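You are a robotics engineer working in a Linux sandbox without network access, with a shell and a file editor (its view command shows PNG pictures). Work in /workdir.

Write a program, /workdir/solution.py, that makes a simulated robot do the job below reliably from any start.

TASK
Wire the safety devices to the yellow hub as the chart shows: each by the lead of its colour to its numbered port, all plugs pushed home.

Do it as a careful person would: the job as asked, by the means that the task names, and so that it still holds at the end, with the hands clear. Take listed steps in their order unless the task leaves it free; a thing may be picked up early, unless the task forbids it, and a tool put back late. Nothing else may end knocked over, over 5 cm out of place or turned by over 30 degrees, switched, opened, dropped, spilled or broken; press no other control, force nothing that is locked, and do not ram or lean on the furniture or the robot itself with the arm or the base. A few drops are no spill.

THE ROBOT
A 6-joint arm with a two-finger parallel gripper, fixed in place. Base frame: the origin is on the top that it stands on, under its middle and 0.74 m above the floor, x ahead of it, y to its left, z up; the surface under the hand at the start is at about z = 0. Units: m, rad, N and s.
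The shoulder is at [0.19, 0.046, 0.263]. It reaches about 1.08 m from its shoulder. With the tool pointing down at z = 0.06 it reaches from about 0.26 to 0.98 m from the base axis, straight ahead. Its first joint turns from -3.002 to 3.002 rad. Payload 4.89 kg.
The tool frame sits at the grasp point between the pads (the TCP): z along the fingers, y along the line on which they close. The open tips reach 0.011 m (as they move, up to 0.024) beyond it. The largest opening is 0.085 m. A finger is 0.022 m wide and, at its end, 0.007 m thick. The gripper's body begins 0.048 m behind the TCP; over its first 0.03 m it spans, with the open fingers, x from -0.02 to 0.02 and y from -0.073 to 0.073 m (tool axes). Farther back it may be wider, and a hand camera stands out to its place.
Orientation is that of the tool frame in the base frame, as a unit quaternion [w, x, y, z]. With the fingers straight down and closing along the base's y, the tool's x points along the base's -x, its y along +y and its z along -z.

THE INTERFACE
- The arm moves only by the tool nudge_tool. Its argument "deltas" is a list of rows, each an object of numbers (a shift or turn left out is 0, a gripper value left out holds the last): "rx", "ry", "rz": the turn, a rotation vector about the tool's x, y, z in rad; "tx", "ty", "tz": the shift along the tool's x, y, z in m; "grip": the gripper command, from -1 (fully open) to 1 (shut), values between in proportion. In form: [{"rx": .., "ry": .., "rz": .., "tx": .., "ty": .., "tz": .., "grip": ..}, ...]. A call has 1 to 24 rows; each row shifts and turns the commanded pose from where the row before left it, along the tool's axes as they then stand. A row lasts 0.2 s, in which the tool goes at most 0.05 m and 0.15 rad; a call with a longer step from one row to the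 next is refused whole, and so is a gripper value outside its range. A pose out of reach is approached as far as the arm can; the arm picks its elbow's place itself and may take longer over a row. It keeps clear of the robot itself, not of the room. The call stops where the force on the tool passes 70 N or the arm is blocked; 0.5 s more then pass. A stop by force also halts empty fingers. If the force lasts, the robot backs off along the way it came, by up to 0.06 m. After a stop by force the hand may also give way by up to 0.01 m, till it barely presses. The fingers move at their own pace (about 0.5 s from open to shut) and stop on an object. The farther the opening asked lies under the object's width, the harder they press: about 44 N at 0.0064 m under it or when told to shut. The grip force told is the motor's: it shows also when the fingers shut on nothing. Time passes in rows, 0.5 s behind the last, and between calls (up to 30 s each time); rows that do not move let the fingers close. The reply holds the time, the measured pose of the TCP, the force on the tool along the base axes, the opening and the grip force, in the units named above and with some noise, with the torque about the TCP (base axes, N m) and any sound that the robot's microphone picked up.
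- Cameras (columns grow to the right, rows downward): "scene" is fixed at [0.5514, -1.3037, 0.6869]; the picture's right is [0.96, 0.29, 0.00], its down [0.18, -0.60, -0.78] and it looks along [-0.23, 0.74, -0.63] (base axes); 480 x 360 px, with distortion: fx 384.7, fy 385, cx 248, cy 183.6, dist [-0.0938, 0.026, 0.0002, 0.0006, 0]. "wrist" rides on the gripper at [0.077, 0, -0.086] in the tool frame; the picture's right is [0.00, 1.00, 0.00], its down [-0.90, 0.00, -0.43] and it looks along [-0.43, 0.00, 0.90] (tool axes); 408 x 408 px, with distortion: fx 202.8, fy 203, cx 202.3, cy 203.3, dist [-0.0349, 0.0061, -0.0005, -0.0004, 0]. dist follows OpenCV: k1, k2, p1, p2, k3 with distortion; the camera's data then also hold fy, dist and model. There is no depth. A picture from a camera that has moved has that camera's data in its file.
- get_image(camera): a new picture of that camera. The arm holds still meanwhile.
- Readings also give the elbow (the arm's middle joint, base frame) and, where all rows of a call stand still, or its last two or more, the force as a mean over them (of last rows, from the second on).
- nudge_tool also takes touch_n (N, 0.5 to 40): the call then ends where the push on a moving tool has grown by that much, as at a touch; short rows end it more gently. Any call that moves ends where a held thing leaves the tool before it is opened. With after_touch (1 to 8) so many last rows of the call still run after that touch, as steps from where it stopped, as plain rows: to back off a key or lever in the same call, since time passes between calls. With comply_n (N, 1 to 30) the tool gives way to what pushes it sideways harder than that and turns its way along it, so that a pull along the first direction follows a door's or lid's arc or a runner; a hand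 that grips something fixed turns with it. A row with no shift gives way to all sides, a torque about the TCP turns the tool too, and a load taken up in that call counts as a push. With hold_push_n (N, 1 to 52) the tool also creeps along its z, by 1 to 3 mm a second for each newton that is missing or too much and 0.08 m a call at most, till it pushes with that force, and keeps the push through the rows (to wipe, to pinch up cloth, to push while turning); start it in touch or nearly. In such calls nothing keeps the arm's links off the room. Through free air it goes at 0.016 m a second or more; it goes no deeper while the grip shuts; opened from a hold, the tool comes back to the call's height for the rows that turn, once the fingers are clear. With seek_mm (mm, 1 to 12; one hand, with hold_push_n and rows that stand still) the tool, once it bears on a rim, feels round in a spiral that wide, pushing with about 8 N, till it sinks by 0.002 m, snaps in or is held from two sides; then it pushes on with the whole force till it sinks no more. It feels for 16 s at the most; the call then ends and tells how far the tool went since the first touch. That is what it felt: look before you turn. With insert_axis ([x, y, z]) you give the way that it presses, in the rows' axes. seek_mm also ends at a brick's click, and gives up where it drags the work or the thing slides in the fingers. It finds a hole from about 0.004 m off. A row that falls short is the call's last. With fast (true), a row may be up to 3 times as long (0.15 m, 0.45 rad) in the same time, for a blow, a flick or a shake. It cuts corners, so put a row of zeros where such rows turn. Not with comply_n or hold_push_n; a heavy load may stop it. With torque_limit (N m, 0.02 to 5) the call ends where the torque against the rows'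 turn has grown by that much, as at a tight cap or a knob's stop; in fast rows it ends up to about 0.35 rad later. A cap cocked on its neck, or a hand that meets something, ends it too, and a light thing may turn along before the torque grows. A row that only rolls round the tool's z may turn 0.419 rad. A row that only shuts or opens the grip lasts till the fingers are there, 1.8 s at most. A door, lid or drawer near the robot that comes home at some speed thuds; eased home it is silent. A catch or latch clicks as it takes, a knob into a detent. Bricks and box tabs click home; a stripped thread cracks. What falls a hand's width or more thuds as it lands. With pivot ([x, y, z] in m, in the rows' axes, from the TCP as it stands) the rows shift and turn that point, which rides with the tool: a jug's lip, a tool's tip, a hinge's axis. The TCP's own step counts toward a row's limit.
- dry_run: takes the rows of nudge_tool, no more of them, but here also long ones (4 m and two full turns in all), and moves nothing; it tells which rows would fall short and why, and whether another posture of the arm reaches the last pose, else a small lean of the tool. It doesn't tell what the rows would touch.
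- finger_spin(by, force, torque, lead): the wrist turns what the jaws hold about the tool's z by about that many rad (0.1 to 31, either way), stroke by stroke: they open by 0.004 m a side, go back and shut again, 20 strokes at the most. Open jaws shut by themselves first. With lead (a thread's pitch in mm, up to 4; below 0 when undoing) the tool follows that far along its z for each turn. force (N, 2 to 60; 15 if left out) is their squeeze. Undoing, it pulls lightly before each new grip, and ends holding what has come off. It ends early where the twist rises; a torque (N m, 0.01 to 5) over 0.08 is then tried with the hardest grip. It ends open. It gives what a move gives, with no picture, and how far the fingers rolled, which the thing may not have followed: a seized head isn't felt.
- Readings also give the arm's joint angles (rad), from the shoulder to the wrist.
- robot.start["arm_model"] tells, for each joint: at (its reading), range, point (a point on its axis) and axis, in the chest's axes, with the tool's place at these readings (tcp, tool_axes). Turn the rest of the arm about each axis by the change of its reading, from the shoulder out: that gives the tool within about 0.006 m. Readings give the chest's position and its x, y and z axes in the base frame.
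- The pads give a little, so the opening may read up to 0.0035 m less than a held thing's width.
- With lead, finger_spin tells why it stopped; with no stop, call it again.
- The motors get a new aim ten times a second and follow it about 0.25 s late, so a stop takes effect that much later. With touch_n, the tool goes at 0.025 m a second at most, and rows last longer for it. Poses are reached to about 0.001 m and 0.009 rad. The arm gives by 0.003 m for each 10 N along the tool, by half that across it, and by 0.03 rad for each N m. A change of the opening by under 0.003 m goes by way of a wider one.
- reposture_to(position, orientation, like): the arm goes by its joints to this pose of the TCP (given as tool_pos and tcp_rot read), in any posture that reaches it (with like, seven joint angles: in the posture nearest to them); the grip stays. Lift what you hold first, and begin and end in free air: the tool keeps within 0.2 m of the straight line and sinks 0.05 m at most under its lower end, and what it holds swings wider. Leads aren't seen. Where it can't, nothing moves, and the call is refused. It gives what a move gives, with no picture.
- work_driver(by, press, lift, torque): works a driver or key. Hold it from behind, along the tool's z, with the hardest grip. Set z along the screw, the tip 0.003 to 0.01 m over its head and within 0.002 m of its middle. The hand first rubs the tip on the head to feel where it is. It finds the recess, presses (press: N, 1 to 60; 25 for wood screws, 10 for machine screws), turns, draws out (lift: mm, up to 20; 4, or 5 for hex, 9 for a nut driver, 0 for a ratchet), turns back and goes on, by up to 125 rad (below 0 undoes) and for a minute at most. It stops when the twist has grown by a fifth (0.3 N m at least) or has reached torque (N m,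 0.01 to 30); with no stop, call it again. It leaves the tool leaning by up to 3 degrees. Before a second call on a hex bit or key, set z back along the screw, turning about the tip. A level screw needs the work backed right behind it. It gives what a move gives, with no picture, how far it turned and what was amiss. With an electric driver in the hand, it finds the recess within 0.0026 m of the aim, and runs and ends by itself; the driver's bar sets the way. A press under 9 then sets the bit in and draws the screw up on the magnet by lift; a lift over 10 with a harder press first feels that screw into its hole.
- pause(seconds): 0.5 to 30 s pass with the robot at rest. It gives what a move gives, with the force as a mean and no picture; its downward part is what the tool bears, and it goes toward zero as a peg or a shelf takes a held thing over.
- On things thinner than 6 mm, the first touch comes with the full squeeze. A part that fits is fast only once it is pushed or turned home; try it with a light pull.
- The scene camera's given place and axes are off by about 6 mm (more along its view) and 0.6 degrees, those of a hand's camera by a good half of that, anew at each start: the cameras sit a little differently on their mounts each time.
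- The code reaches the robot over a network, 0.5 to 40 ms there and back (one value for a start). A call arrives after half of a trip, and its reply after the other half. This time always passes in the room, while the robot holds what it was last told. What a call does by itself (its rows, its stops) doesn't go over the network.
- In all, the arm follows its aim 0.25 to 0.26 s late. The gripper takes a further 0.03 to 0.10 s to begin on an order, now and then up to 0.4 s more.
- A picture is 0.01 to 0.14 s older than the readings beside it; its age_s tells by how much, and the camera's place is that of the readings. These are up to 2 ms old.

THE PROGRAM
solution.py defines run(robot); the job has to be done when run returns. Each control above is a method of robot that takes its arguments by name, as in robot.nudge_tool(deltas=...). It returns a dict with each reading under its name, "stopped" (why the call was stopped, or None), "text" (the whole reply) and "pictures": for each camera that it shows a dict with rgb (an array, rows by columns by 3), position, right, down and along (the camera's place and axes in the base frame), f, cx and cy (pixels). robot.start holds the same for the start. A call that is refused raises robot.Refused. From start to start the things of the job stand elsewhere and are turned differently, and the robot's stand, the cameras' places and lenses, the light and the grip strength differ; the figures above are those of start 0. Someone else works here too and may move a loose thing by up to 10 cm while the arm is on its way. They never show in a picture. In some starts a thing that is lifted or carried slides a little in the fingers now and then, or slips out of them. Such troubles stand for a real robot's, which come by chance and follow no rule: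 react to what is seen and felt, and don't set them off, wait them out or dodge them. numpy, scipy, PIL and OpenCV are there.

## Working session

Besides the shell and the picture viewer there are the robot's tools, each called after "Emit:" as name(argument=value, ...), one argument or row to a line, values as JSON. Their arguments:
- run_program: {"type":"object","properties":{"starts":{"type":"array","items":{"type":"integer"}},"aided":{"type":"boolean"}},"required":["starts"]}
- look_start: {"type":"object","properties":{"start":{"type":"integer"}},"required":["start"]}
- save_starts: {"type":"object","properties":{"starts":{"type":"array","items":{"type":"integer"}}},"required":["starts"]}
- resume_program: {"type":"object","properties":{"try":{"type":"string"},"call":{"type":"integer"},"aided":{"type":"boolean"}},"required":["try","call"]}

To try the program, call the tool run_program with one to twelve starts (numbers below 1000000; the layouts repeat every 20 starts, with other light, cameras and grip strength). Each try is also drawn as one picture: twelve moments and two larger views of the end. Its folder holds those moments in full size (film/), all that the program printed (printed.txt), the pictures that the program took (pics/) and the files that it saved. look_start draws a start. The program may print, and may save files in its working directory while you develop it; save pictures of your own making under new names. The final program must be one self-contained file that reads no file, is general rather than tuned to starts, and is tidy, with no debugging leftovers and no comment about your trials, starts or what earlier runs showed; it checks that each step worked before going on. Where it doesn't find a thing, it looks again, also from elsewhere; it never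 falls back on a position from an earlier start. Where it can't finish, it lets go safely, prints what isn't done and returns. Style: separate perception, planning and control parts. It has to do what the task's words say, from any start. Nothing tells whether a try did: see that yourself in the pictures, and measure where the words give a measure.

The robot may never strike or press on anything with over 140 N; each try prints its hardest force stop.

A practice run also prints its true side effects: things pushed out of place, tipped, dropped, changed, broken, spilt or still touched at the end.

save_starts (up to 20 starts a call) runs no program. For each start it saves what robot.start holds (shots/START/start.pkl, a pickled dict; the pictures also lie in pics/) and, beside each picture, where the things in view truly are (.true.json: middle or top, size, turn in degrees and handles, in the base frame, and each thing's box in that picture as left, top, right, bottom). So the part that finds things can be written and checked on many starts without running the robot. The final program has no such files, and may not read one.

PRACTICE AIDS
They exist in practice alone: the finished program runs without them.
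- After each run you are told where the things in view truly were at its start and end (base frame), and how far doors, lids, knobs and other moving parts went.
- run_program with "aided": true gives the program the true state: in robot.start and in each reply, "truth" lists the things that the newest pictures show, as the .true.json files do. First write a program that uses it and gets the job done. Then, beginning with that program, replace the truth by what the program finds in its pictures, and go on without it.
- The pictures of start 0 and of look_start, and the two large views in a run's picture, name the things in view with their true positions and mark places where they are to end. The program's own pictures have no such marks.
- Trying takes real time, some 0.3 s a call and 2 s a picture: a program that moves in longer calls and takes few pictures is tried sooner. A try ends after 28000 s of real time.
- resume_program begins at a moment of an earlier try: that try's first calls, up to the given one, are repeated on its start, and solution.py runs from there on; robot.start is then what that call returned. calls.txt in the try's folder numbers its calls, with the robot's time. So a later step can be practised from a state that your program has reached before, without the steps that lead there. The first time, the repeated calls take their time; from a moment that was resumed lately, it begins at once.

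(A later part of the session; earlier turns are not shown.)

```bash
cd /workdir; cat src/b_perception.py | head -330
```

```text
# ======================================================================================
# Perception
# ======================================================================================

# Hue (degrees), its tolerance and the least saturation of each colour.
TINTS = {"red": (1, 13, 0.45), "orange": (24, 11, 0.5), "yellow": (47, 12, 0.5),
         "green": (122, 40, 0.3), "blue": (216, 24, 0.3), "purple": (280, 32, 0.25)}


def ramp(x, low, high):
    return np.clip((x - float(low)) / float(high - low), 0, 1)


def sample(image, pixels):
    """Bilinear values of an image at an array of pixels; zero outside of it."""
    flat = np.asarray(pixels, np.float32).reshape(-1, 2)
    padded = np.zeros((-(-len(flat) // 1024) * 1024, 2), np.float32)
    padded[:len(flat)] = flat
    values = cv2.remap(image, padded.reshape(-1, 1024, 2), None, cv2.INTER_LINEAR)
    return values.reshape(len(padded), -1)[:len(flat)].reshape(pixels.shape[:-1] + image.shape[2:])


class View:
    """A picture with its camera."""

    def __init__(self, picture):
        self.rgb = np.asarray(picture["rgb"], np.float32) / 255
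        left, _, right = np.linalg.svd(np.column_stack(
            [picture["right"], picture["down"], picture["along"]]))
        self.eye = Pose(np.array(picture["position"], float), left @ right)
        self.focal = np.array([picture["f"], picture.get("fy", picture["f"])])
        self.centre = np.array([picture["cx"], picture["cy"]])
        self.distortion = np.array(picture.get("dist", np.zeros(5)), float)
        self.hsv = cv2.cvtColor(self.rgb, cv2.COLOR_RGB2HSV)
        self.tints = {}

    def project(self, points, eye=None):
        local = (eye or self.eye).to_local(points)
        depth = np.maximum(local[..., 2], 1e-3)
        x, y = np.clip(local[..., 0] / depth, -1.6, 1.6), np.clip(local[..., 1] / depth, -1.6, 1.6)
        k1, k2, p1, p2, k3 = self.distortion
        r2 = x * x + y * y
        gain = 1 + r2 * (k1 + r2 * (k2 + r2 * k3))
        bent = np.stack([x * gain + 2 * p1 * x * y + p2 * (r2 + 2 * x * x),
                         y * gain + 2 * p2 * x * y + p1 * (r2 + 2 * y * y)], -1)
        return bent * self.focal + self.centre

    def at_height(self, pixel, z):
        """Where the ray through a pixel meets the height (or a column of heights) z."""
        matrix = np.array([[self.focal[0], 0, self.centre[0]], [0, self.focal[1], self.centre[1]], [0, 0, 1]])
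        ray = self.eye.R @ np.r_[cv2.undistortPoints(np.array([[pixel]], float), matrix, self.distortion).ravel(), 1]
        return self.eye.p + ray * (z - self.eye.p[2]) / min(ray[2], -1e-3)

    def is_open(self, pixels):
        """Whether pixels of a hand camera lie in the picture and clear of the hand."""
        right, down = np.moveaxis((pixels - self.centre) / self.focal, -1, 0)
        inside = ((pixels > 2) & (pixels < np.array(self.rgb.shape[1::-1]) - 3)).all(-1)
        return inside & (down < 0.07 + np.maximum(0, 0.55 * (np.abs(right) - 0.22)))

    @cached_property
    def leads(self):
        """Two layers: the colour of any coloured lead, and white."""
        return np.dstack([np.max([self.tint(colour) for colour in COLOURS[:-1]], 0), self.tint("white")])

    def tint(self, colour):
        """How much each pixel is of this colour, from 0 to 1."""
        if colour not in self.tints:
            self.tints[colour] = self.measure_tint(colour)
        return self.tints[colour]

    def measure_tint(self, colour):
        hue, saturation, value = np.moveaxis(self.hsv, -1, 0)
        if colour == "white":
            dim = np.percentile(value[:len(value) // 2], 20)
            return ramp(saturation, 0.38, 0.26) * ramp(value, min(1.25 * dim, 0.45), min(1.6 * dim, 0.6))
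        middle, tolerance, least = TINTS[colour]
        off = np.abs((hue - middle + 180) % 360 - 180)
        return (ramp(off, 1.25 * tolerance, 0.75 * tolerance)
                * ramp(saturation, least - 0.1, least + 0.1) * ramp(value, 0.05, 0.12))


def placed(frames, points):
    """Points given in a level frame, for many frames (x, y, yaw) at once."""
    c, s = np.cos(frames[:, 2:3]), np.sin(frames[:, 2:3])
    x = frames[:, 0:1] + c * points[:, 0] - s * points[:, 1]
    y = frames[:, 1:2] + s * points[:, 0] + c * points[:, 1]
    return np.stack([x, y, np.broadcast_to(points[:, 2], x.shape)], -1)


def climb(score, start, spread, rounds=8, count=200):
    """Cross-entropy search near `start` for the best of a vectorised score."""
    random = np.random.default_rng(0)
    best, best_score = np.asarray(start, float), -np.inf
    root = np.diag(spread)
    for _ in range(rounds):
        trials = best + random.standard_normal((count, len(best))) @ root.T
        trials[0] = best
        scores = score(trials)
        top = np.argsort(-scores)[:count // 8]
        offsets = trials[top] - best
        root = np.linalg.cholesky(0.75 * offsets.T @ offsets / len(top) + 0.15 * root @ root.T)
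        best, best_score = trials[top[0]], scores[top[0]]
    return best, best_score


# ---- The board -----------------------------------------------------------------------

HUB_TOP = grid([-0.008, 0.009, 0.026], np.linspace(-0.115, 0.115, 8), [SOCKET_Z])
HUB_SURROUND = np.vstack([grid([-0.06, 0.085], np.linspace(-0.11, 0.11, 5), [0.01]),
                          grid([-0.01, 0.03], [-0.175, 0.175], [0.01])])
DEVICE_MARKS = {"red": [[-0.155, -0.17, 0.062], [-0.155, -0.034, 0.055]],
                "green": [[-0.155, -0.102, 0.052]], "orange": [[-0.155, 0.17, 0.065]]}


def find_board(view):
    """Rough board frame from the yellow hub and the devices' colours, or None."""
    yellow = view.tint("yellow")
    marks = {colour: cv2.GaussianBlur(cv2.dilate(view.tint(colour), np.ones((3, 3))), (0, 0), 1.5)
             for colour in DEVICE_MARKS}

    def mean(image, frames, points):
        return sample(image, view.project(placed(frames, np.array(points)))).mean(1)

    def score(frames):
        total = mean(yellow, frames, HUB_TOP) - mean(yellow, frames, HUB_SURROUND)
        return total + sum(mean(marks[c], frames, DEVICE_MARKS[c]) for c in marks) / 3

    spots = grid(np.arange(-0.9, 1.0, 0.012), np.arange(-0.9, 0.9, 0.012), [SOCKET_Z])
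    spots = spots[np.linalg.norm(spots - SHOULDER, axis=1) < 0.95]
    spots = spots[sample(yellow, view.project(spots)) > 0.5]
    if not len(spots):
        return None
    frames = np.vstack([np.c_[spots[:, :2], np.full(len(spots), yaw)]
                        for yaw in rad(np.arange(-180, 180, 7.5))])
    scores = np.concatenate([score(part) for part in np.array_split(frames, 48)])
    best, quality = climb(score, frames[np.argmax(scores)], [0.006, 0.006, 0.04])
    return level_frame(*best) if quality > 1.15 else None


def flattened(view, frame, xs, ys, z=0.0):
    """The picture laid out on a plane of the frame: rows along xs, columns along ys."""
    points = frame.to_base(grid(xs, ys, [z])).reshape(len(xs), len(ys), 3)
    return sample(view.rgb, view.project(points))


def socket_map(view, board, us, vs):
    """How much each spot of the sockets' plane looks like a socket: an even disc in an even ring."""
    flat = flattened(view, board, us, vs, SOCKET_Z)
    radius = np.linalg.norm(grid(np.arange(-8, 9), np.arange(-8, 9)), axis=1).reshape(17, 17)
    means, spread = [], 0
    for weights in (ramp(radius, 5, 4), ramp(radius, 5, 6) * ramp(radius, 8.5, 7.5)):
        kernel = (weights / weights.sum()).astype(np.float32)
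        means.append(cv2.filter2D(flat, -1, kernel))
        spread += np.sqrt(np.abs(cv2.filter2D(flat ** 2, -1, kernel) - means[-1] ** 2).sum(2))
    contrast = np.linalg.norm(means[0] - means[1], axis=2)
    return contrast / (spread + 0.3 * contrast + 0.1)


def snap_to_sockets(view, board):
    """The board frame near a rough one that puts the twelve sockets on what looks like them."""
    us, vs = np.arange(-0.17, 0.06, 0.001), np.arange(-0.23, 0.23, 0.001)
    likeness = cv2.GaussianBlur(socket_map(view, board, us, vs) ** 2, (0, 0), 1.5)
    shifts = grid(np.arange(-0.024, 0.024, 0.002), np.arange(-0.024, 0.024, 0.002), rad(np.arange(-8, 8.1, 0.5)))
    spots = placed(shifts, SOCKETS)
    u, v, yaw = shifts[np.argmax(sample(likeness, (spots[..., 1::-1] - [vs[0], us[0]]) * 1000).sum(1))]
    return level_frame(*board.to_base([u, v, 0])[:2], board.yaw + yaw)


def sight_socket(view, board, socket, reach):
    """The pixel of a socket within `reach` of where it is expected, or None."""
    steps = np.arange(-reach - 0.009, reach + 0.0091, 0.001)
    likeness = socket_map(view, board, socket[0] + steps, socket[1] + steps)[8:-8, 8:-8]
    i, j = np.unravel_index(np.argmax(likeness), likeness.shape)
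    if likeness[i, j] < 0.6 or min(i, j) == 0 or max(i, j) == len(likeness) - 1:
        return None
    weights = np.maximum(likeness - 0.6 * likeness[i, j], 0).ravel()
    spots = grid(steps[8:-8], steps[8:-8], [0])
    weights *= np.linalg.norm(spots[:, :2] - steps[[i + 8, j + 8]], axis=1) < 0.004
    pixel = view.project(board.to_base(socket + weights @ spots / weights.sum()))
    return pixel if view.is_open(pixel) else None


def remounted(eye, mount):
    """A hand camera's given frame, corrected for how it really sits (shift and turn)."""
    return Pose(eye.to_base(mount[:3]), eye.R @ turn(mount[3:]))


def calibrate(views, board):
    """The exact board frame and the hand camera's mount, from the sockets in several views."""
    given = [view.eye for view in views]
    doubt = np.array([0.02, 0.02, 0.1, 0.001] + [0.004] * 3 + [0.007] * 3)
    start = np.array([*board.p[:2], board.yaw] + [0.0] * 7)
    fit = start
    for reach in (0.011, 0.004):
        sightings = [(k, socket, sight_socket(view, board, socket, reach))
                     for k, view in enumerate(views) for socket in SOCKETS]
        sightings = [s for s in sightings if s[2] is not None]

        def misfit(x):
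            frame, eyes = level_frame(*x[:4]), [remounted(eye, x[4:]) for eye in given]
            errors = [views[k].project(frame.to_base(socket), eyes[k]) - pixel
                      for k, socket, pixel in sightings]
            return np.r_[np.ravel(errors), 0.3 * (x - start) / doubt]

        for scale in (2.0, 0.5):
            fit = least_squares(misfit, fit, loss="cauchy", f_scale=scale, x_scale=doubt).x
        board = level_frame(*fit[:4])
        for view, eye in zip(views, given):
            view.eye = remounted(eye, fit[4:])
    agreeing = np.sum(np.linalg.norm(misfit(fit)[:-len(fit)].reshape(-1, 2), axis=1) < 1.2)
    return board, fit[4:], agreeing / (len(SOCKETS) * len(views))


# ---- The chart -----------------------------------------------------------------------

# Chart frame: origin in the middle of its lower edge, x to the reader's right, y up its face.
CHART_LEAN, CHART_WIDTH, CHART_HEIGHT = 0.566, 0.435, 0.314
CHART_ROWS = 0.227 - 0.04 * np.arange(6)
NAME_COLUMN, PORT_COLUMN, STRIPE_DROP = -0.143, 0.154, 0.008
DEVICES = ("E-STOP", "ENABLE", "GATE", "BARRIER", "SCANNER", "LAMP")
COLOURS = ("red", "orange", "green", "blue", "purple", "white")

Lead = namedtuple("Lead", "colour device port")


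def chart_frame(x, y, yaw, lean=CHART_LEAN, z=0.0):
    face = heading(yaw) * np.cos(lean) + UP * np.sin(lean)
    right = heading(yaw + np.pi / 2)
    return Pose(np.array([x, y, z]), np.column_stack([right, cross(face, right), face]))


def find_chart(view, board):
    """The chart's frame from its column of yellow boxes and its stripes, or None."""
    def on_rows(xs, drops):
        points = grid(xs, np.add.outer(CHART_ROWS, drops).ravel(), [0])
        return chart_frame(0, 0, 0).to_base(points)

    boxes = on_rows(PORT_COLUMN + np.array([-0.02, 0.02]), [-0.01, 0, 0.01])
    stripes = on_rows([-0.072, -0.02, 0.04, 0.12], [-STRIPE_DROP])
    paper = np.vstack([on_rows([-0.065, 0.12], [0.003, 0.019]), on_rows([-0.092, -0.19, 0.19], [0]),
                       on_rows(PORT_COLUMN + np.array([-0.015, 0.015]), [0.02])])
    maps = [view.tint("yellow"), ramp(view.hsv[..., 1], 0.3, 0.55), ramp(view.hsv[..., 2], 0.1, 0.3)]

    def scorer(blur):
        yellow, vivid, lit = (cv2.GaussianBlur(m, (0, 0), blur) for m in maps)
        parts = ((yellow, boxes), (vivid * (1 - yellow), stripes), (lit * (1 - vivid), paper))
        return lambda frames: sum(sample(image, view.project(placed(frames, points))).mean(1)
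                                  for image, points in parts)

    places = grid(np.arange(-0.42, -0.17, 0.01), np.arange(-0.2, 0.2, 0.01), rad(np.arange(-36, 37, 4)))
    frames = np.c_[board.to_base(places * [1, 1, 0])[:, :2], places[:, 2] + board.yaw]
    scores = np.concatenate(list(map(scorer(2.0), np.array_split(frames, 10))))
    fits = [climb(scorer(0.8), frames[i], [0.005, 0.005, 0.03]) for i in np.argsort(-scores)[:4]]
    best, quality = max(fits, key=lambda fit: fit[1])
    return chart_frame(*best) if quality > 2.0 else None


def lettering(text, width, height):
    """A blurred picture of the text that fills the given size, with a margin."""
    image = np.zeros((120, 80 * len(text) + 60), np.uint8)
    cv2.putText(image, text, (20, 95), cv2.FONT_HERSHEY_SIMPLEX, 3, 255, 12)
    x, y, w, h = cv2.boundingRect(image)
    ink = cv2.resize(image[y:y + h, x:x + w], (width, height), interpolation=cv2.INTER_AREA)
    return cv2.GaussianBlur(np.pad(ink, 3).astype(np.float32), (0, 0), 1.3)


def read_column(view, chart, column, half_width, texts, sizes):
    """Which text stands in which row, and by how much that beats the next best reading."""
    xs = column + np.arange(-half_width, half_width, 0.001)
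    fits = np.zeros((len(CHART_ROWS), len(texts)))
    for i, row in enumerate(CHART_ROWS):
        cell = flattened(view, chart, xs, row - np.arange(-0.018, 0.018, 0.001))[..., 0].T
        ink = cv2.GaussianBlur(-cell, (0, 0), 0.8)
        for j, text in enumerate(texts):
            fits[i, j] = max(cv2.matchTemplate(ink, lettering(text, *size), cv2.TM_CCOEFF_NORMED).max()
                             for size in sizes(text))
    orders = np.array(list(itertools.permutations(range(len(texts)))))
    totals = fits[np.arange(len(texts)), orders].sum(1)
    first, second = np.argsort(-totals)[:2]
    return orders[first], totals[first] - totals[second]


def read_chart(view, chart):
    """The leads that the chart lists, and how sure the reading is."""
    devices, device_margin = read_column(
        view, chart, NAME_COLUMN, 0.062, DEVICES,
        lambda text: [(int(len(text) * pitch), 17) for pitch in np.arange(13.5, 18.6, 0.5) if len(text) * pitch < 116])
    ports, port_margin = read_column(
        view, chart, PORT_COLUMN, 0.02, "123456", lambda text: [(w, h) for w in (14, 16) for h in (22, 24)])
    stripes = grid(CHART_ROWS - STRIPE_DROP, np.linspace(-0.07, 0.12, 20), [0])[:, [1, 0, 2]]
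    pixels = view.project(chart.to_base(stripes)).reshape(6, -1, 2)
    shares = [sample(view.tint(colour), pixels).mean(1) for colour in COLOURS[:-1]]
    _, colours = linear_sum_assignment(np.column_stack(shares + [1 - sum(shares)]), maximize=True)
    leads = [Lead(COLOURS[c], DEVICE_SOCKETS[d], PORTS[p]) for c, d, p in zip(colours, devices, ports)]
    return leads, min(device_margin, port_margin)


# ---- Plugs ---------------------------------------------------------------------------


class Plug(namedtuple("Plug", "middle axis quality")):
    """A plug: the point where it is gripped, the direction of its tip, and how well it was seen."""

    @property
    def tip(self):
        return self.middle + GRIP_POINT * self.axis

    @property
    def numbers(self):
        return np.r_[self.middle, np.arctan2(self.axis[1], self.axis[0]), -np.arcsin(self.axis[2])]


def plug_axes(numbers):
    yaw, slope = numbers[..., 3], numbers[..., 4]
    return np.stack([np.cos(yaw) * np.cos(slope), np.sin(yaw) * np.cos(slope), -np.sin(slope)], -1)


# Probes are points on and around a plug as a camera sees it. A row holds (in mm) the distance from
# the tip, the offset across, the offset towards the camera and the offset to the rim that makes the
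# outline; for edges, then the direction (along, across) out of the part.


def skin(stations, radius, angles=(0,)):
    return [[s, radius * np.sin(a), radius * np.cos(a), 0, 0, 0] for s in stations for a in angles]


def sides(stations, radius, which=(-1, 1)):
    return [[s, side * radius, 0, 0, 0, side] for s in stations for side in which]
```

```bash
cd /workdir; cat src/b_perception.py | tail -n +331
```

```text
def arc(station, radius, angles, way=1, outline=0):
    return [[station, radius * np.sin(a), (1 - abs(outline)) * radius * np.cos(a),
             outline * radius * np.cos(a), way, 0] for a in angles]


def probe_table(groups):
    """All probes of the named groups as one array, and each probe's group."""
    table = np.vstack(list(groups.values())) * [0.001, 0.001, 0.001, 0.001, 1, 1]
    return table, np.repeat(list(groups), [len(rows) for rows in groups.values()])


PROBES, PROBE_GROUPS = probe_table({
    "body": skin((25, 29, 33, 37, 41), 7, (-0.65, 0, 0.65)),
    "tail": skin((48, 52), 4) + skin((58, 62), 2.5),
    "ring": skin((15, 19), 7, (-0.6, 0, 0.6)),
    "pin": skin((3, 7), 4.2, (-0.6, 0.6)),
    "flank": [row[:5] + [0] for row in sides((27, 33, 39), 10.5) + sides((52, 57), 7.5)],
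    "ring edge": sides((14.5, 19.5), 7),
    "seam": arc(22, 7, (-0.7, -0.25, 0.25, 0.7), -1),
    "pin edge": sides((2.5, 6), 4.25) + arc(0, 4.25, (-0.4, 0.4), -1, 1),
    "pin root": arc(12, 7, (-0.3, 0.3)),
    "left edge": sides((24, 28.5, 33, 37.5, 42), 7, [-1]),
    "right edge": sides((24, 28.5, 33, 37.5, 42), 7, [1]),
    "left tail": sides([50], 4.1, [-1]) + sides([53.5], 3.65, [-1]) + arc(44, 7, [-1.05], 1, -1),
    "right tail": sides([50], 4.1, [1]) + sides([53.5], 3.65, [1]) + arc(44, 7, [1.05], 1, -1),
})

# The lines of an upright plug seen from above its tail, each with its weight: the places where
# there is no edge count against it.
FRONT = (-0.8, -0.4, 0, 0.4, 0.8)
LINES = {
    "seam": (1.5, arc(22, 7, FRONT)),
    "ring end": (1.0, arc(12, 7, FRONT)),
    "shoulder": (0.6, arc(41.5, 7, FRONT)),
    "far shoulder": (0.8, arc(42, 7, (-2.3, -1.95, 1.95, 2.3))),
    "tail": (0.5, sides((50, 53), 3.9)),
    "tail end": (0.5, arc(54, 3.6, (-2.1, -0.7, 0, 0.7, 2.1))),
    "pin": (1.2, arc(0, 4.25, (-0.5, 0, 0.5)) + sides((2.5,), 4.25)),
    "plain body": (-1.5, sum((arc(station, 7, (-0.5, 0.5)) for station in (25.5, 29, 32.5, 36)), [])),
    "plain ring": (-0.4, arc(17, 7, (-0.5, 0.5))),
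}


class PlugSight:
    """Scores plug poses of one colour against one view."""

    def __init__(self, view, colour):
        self.view, self.colour = view, colour
        self.tint = view.tint(colour)
        shade = np.log(view.rgb + 0.1)
        self.layers = np.dstack([shade, self.tint])
        self.blurred = cv2.GaussianBlur(self.layers, (0, 0), 1.0)

    def pixels(self, numbers, probes, slack):
        """The probes' pixels: edges just inside, and once more just outside."""
        axis, sight = plug_axes(numbers), numbers[:, :3] - self.view.eye.p
        across = unit(np.cross(axis, sight) + 1e-9)
        towards = np.cross(axis, across)
        facing = np.sum(unit(sight) * axis, 1, keepdims=True)
        frame = np.stack([-axis, across, towards, towards * np.sign(facing)], 1)
        points = (numbers[:, :3] + GRIP_POINT * axis)[:, None] + probes[:, :4] @ frame
        step = slack * np.linalg.norm(sight, axis=1)[:, None, None] / self.view.focal[0]
        stretch = 1 / np.sqrt(np.maximum(1 - facing ** 2, 0.15))
        outward = step * (probes[:, 4:] @ np.stack([-axis * stretch, across], 1))
        edge = probes[:, 4:].any(1)
        return self.view.project(points - outward), self.view.project((points + outward)[:, edge]), edge

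    def score(self, numbers, rough=False, with_pin=True):
        inner, outer, edge = self.pixels(numbers, PROBES, 2.2 if rough else 1.1)
        layers = self.blurred if rough else self.layers
        inside, outside = sample(layers, inner), sample(layers, outer)
        tint, light = inside[..., 3], inside[..., :3].mean(2)
        change = inside[:, edge] - outside
        contrast = np.linalg.norm(change[..., :3], axis=2)
        contrast = contrast / (contrast + 0.35)
        darker = -change[..., :3].mean(2)
        darker = darker / (np.abs(darker) + 0.25)

        def mean(values, group):
            groups = PROBE_GROUPS if values.shape[1] == len(PROBES) else PROBE_GROUPS[edge]
            return values[:, groups == group].mean(1)

        skin = light[:, PROBE_GROUPS == "body"].reshape(-1, 5, 3)
        cues = [(2.0, mean(tint, "body")), (0.6, mean(tint, "tail")),
                (0.8, ramp(np.abs(np.diff(skin, axis=1)).mean((1, 2)), 0.25, 0.02))]
        if with_pin:
            cues += [(0.8, ramp(mean(light, "ring") - mean(light, "pin"), 0, 0.6) * (1 - mean(tint, "pin"))),
                     (0.6, mean(darker, "pin edge")), (0.5, mean(darker, "pin root"))]
        cues += [(weight, mean(contrast, group)) for weight, group in (
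            (0.8, "left edge"), (0.8, "right edge"), (0.45, "left tail"), (0.45, "right tail"),
            (0.4, "ring edge"), (0.7, "seam"))]
        if self.colour == "white":
            cues += [(0.8 * with_pin, ramp(mean(light, "body") - mean(light, "pin"), 0.3, 1.0)),
                     (0.5, np.abs(mean(darker, "left edge"))), (0.5, np.abs(mean(darker, "right edge"))),
                     (0.7, ramp(np.abs(mean(light, "body") - mean(light, "tail")), 0.5, 0.1))]
        else:
            cues += [(1.2, 1 - mean(tint, "flank")), (0.6, 1 - mean(tint, "ring")),
                     (0.7, mean(change[..., 3], "seam"))]
        weights, values = map(np.array, zip(*cues))
        return np.exp(weights @ np.log(np.maximum(values, 0) + 0.06) / weights.sum())

    def line_score(self, numbers, without=()):
        """How well a plug's lines lie on the picture's edges, whatever the shade."""
        lines = {name: rows for name, (_, rows) in LINES.items() if name not in without}
        probes, groups = probe_table(lines)
        inner, outer, _ = self.pixels(numbers, probes, 1.1)
        contrast = np.linalg.norm((sample(self.layers, inner) - sample(self.layers, outer))[..., :3], axis=2)
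        contrast = contrast / (contrast + 0.22)
        return sum(LINES[name][0] * contrast[:, groups == name].mean(1) for name in lines)

    def sees(self, point):
        return self.view.is_open(self.view.project(point))

    def seeds(self, width, allowed):
        """Pixels that may be a plug's body or pin, each with its distance from the tip."""
        def blob(image, size):
            return cv2.GaussianBlur(image, (0, 0), 0.3 * size) - cv2.GaussianBlur(image, (0, 0), size)

        light = self.layers[..., :3].mean(2)
        near_tint = ramp(cv2.GaussianBlur(self.tint, (0, 0), 1.5 * width), 0, 0.1)
        maps = [(GRIP_POINT, blob(self.tint, width) * (self.tint > 0.5), 0.15),
                (0.006, blob(-light, 0.6 * width) * near_tint, 0.15)]
        if self.colour == "white":
            maps.append((GRIP_POINT, blob(light, width) * self.tint, 0.05))
        for station, image, least in maps:
            peaks = (image == cv2.dilate(image, np.ones((7, 7)))) & (image > least)
            pixels = np.argwhere(peaks)[:, ::-1].astype(float)
            pixels = pixels[self.view.is_open(pixels)] if len(pixels) else pixels
            pixels = [pixel for pixel in pixels if allowed(pixel)]
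            for pixel in sorted(pixels, key=lambda p: -image[int(p[1]), int(p[0])])[:25]:
                yield pixel, station


def ground_under(board, points):
    """Height of the bench, or of the part of the board, under each point."""
    u, v, _ = np.moveaxis(board.to_local(points), -1, 0)
    plate = (u > -0.177) & (u < 0.045) & (np.abs(v) < 0.2)
    hub = (u > -0.015) & (u < 0.033) & (np.abs(v) < 0.122)
    devices = (u > -0.175) & (u < -0.083) & (np.abs(v) < 0.192)
    controls = (u > -0.175) & (u < -0.133) & (np.abs(v) < 0.192)
    return board.p[2] + np.select([controls, hub | devices, plate], [0.075, SOCKET_Z, 0.008], 0)


def joint_score(sights, board, numbers, rough=False):
    """Mean score over the views, less a penalty for sinking into what the plug lies on."""
    axis = plug_axes(numbers)
    spine = numbers[:, None, :3] + np.array([0.03, 0.018, 0, -0.011])[:, None] * axis[:, None]
    radii = np.array([0.004, 0.007, 0.007, 0.007]) * np.cos(numbers[:, 4:5])
    sunk = np.clip(ground_under(board, spine) + radii - spine[..., 2] - 0.001, 0, 0.008).max(1)
    return np.mean([sight.score(numbers, rough) for sight in sights], 0) - 30 * sunk


def refine_plug(sights, board, numbers):
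    """The best fit near a guess. A plug that may as well lie flat is taken to lie flat."""
    sights = [sight for sight in sights if sight.sees(numbers[:3])]
    if not sights:
        return Plug(numbers[:3], plug_axes(numbers), 0.0)

    def score(trials):
        return joint_score(sights, board, trials)

    steps = np.array([0.002, 0.002, 0.003, 0.1, 0.12])
    numbers, _ = climb(lambda trials: joint_score(sights, board, trials, True), numbers, steps, 4, 120)
    numbers, quality = climb(score, numbers, 0.5 * steps, 8, 120)
    lying = ground_under(board, numbers[:3]) + PLUG_RADIUS
    if abs(numbers[2] - lying) < 0.008 and abs(numbers[4]) < 0.25:
        start = sights[-1].view.at_height(sights[-1].view.project(numbers[:3]), lying)
        flat, flat_quality = climb(score, np.r_[start, numbers[3], 0], [1e-3, 1e-3, 1e-7, 0.04, 1e-7], 6, 80)
        if flat_quality > quality - 0.012:
            numbers, quality = flat, flat_quality
    return Plug(numbers[:3], plug_axes(numbers), quality * (1 if len(sights) > 1 else 0.9))


def find_plugs(views, board, chart, colour, least=0.6):
    """The plugs of this colour that lie in view, best seen first."""
    sights = [PlugSight(view, colour) for view in views]
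    shapes = grid([0.006, 0.013, 0.022, 0.032, 0.044, 0.056], rad(np.arange(0, 360, 15)), [0.0, 0.45, 0.9])
    shapes = np.vstack([shapes[shapes[:, 0] + 0.02 > 0.03 * np.sin(shapes[:, 2])],
                        grid([0.02, 0.035, 0.05, 0.065], rad(np.arange(0, 360, 45)), [1.25])])
    guesses = []
    for sight in sights[:2]:
        view = sight.view

        def on_bench(pixel):
            spot = view.at_height(pixel, board.p[2] + 0.02)
            (u, v, _), (x, _, before) = board.to_local(spot), chart.to_local(spot)
            behind_chart = abs(x) < CHART_WIDTH / 2 and before < 0
            return -0.45 < u < BENCH_EDGE + 0.03 and abs(v) < 0.63 and not behind_chart

        width = 2 * PLUG_RADIUS * view.focal[0] / (1.1 * (view.eye.p[2] - board.p[2]))
        for pixel, station in sight.seeds(width, on_bench):
            numbers = np.c_[view.at_height(pixel, board.p[2] + shapes[:, :1]), shapes[:, 1:]]
            numbers[:, :3] -= (GRIP_POINT - station) * plug_axes(numbers)
            seeing = [other for other in sights if other is sight or other.sees(numbers[0, :3])]
            scores = joint_score(seeing, board, numbers, True)
            guesses += [(scores[i], numbers[i]) for i in np.argsort(-scores)[:2]]
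    tried, plugs = [], []
    for score, numbers in sorted(guesses, key=lambda guess: -guess[0]):
        tip = numbers[:3] + GRIP_POINT * plug_axes(numbers)
        if score < 0.6 * least or len(tried) >= 8:
            break
        if all(np.linalg.norm(tip - other) > 0.008 for other in tried):
            tried.append(tip)
            plugs.append(refine_plug(sights, board, numbers))
    found = []
    for plug in sorted(plugs, key=lambda plug: -plug.quality):
        if plug.quality > least and all(np.linalg.norm(plug.middle - other.middle) > 0.012
                                        and all(np.linalg.norm(np.subtract(*view.project([other.middle, plug.middle]))) > 5 for view in views)
                                        for other in found):
            found.append(plug)
    return found


def upright_numbers(middles):
    return np.c_[middles, np.tile([0, np.pi / 2], (len(middles), 1))]


def fit_seated(views, place, colour):
    """How well the views show a plug upright in a socket, and how far it stands above home."""
    heights = np.arange(-0.002, 0.0125, 0.0005)
    offsets = grid(heights, (-0.0007, 0, 0.0007), (-0.0007, 0, 0.0007))[:, ::-1]
    numbers = upright_numbers(place + (GRIP_POINT - PIN_LENGTH) * UP + offsets)
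    sights = [PlugSight(view, colour) for view in views]
    looks = np.array([sight.score(numbers, with_pin=False).reshape(len(heights), -1).max(1) for sight in sights])
    lines = np.array([sight.line_score(numbers, ["pin"]).reshape(len(heights), -1).max(1) for sight in sights])
    clearest = looks[np.argsort(-looks.max(1))[:2]].mean(0)
    return clearest.max(), min(heights[np.argmax(clearest)], heights[np.argmax(lines.mean(0))])


def has_turned(view, tool, held, colour):
    """Whether a plug held crosswise and upright has turned between the fingers."""
    shifts = np.arange(-0.007, 0.0071, 0.001)
    trials = grid(shifts, (-0.0005, 0.0005), shifts, rad(np.arange(-45, 46, 3)))
    axis, towards = tool.R @ held.axis, np.arctan2(tool.R[1, 2], tool.R[0, 2])
    slope = np.arctan2(-axis[2], axis @ heading(towards))
    numbers = np.c_[tool.to_base(held.middle + trials[:, :3]), np.full(len(trials), towards), slope + trials[:, 3]]
    scores = PlugSight(view, colour).line_score(numbers) - 0.1 * np.sum(trials[:, :3] ** 2, 1) / 0.004 ** 2
    return scores.max() - scores[np.abs(trials[:, 3]) < rad(10)].max() > 0.3


def clutter(views, board, points):
    """How far each point is taken up by a lead: all views must show one there."""
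    shares = [np.full(points.shape[:-1], np.nan)]
    for view in views:
        pixels = view.project(points)
        share = sample(view.leads, pixels)
        on_bench = np.abs(board.to_local(points)[..., 1]) > 0.21
        share = np.where(on_bench, share.max(-1), share[..., 0])
        shares.append(np.where(view.is_open(pixels), share, np.nan))
    return np.nan_to_num(np.fmin.reduce(shares))
```

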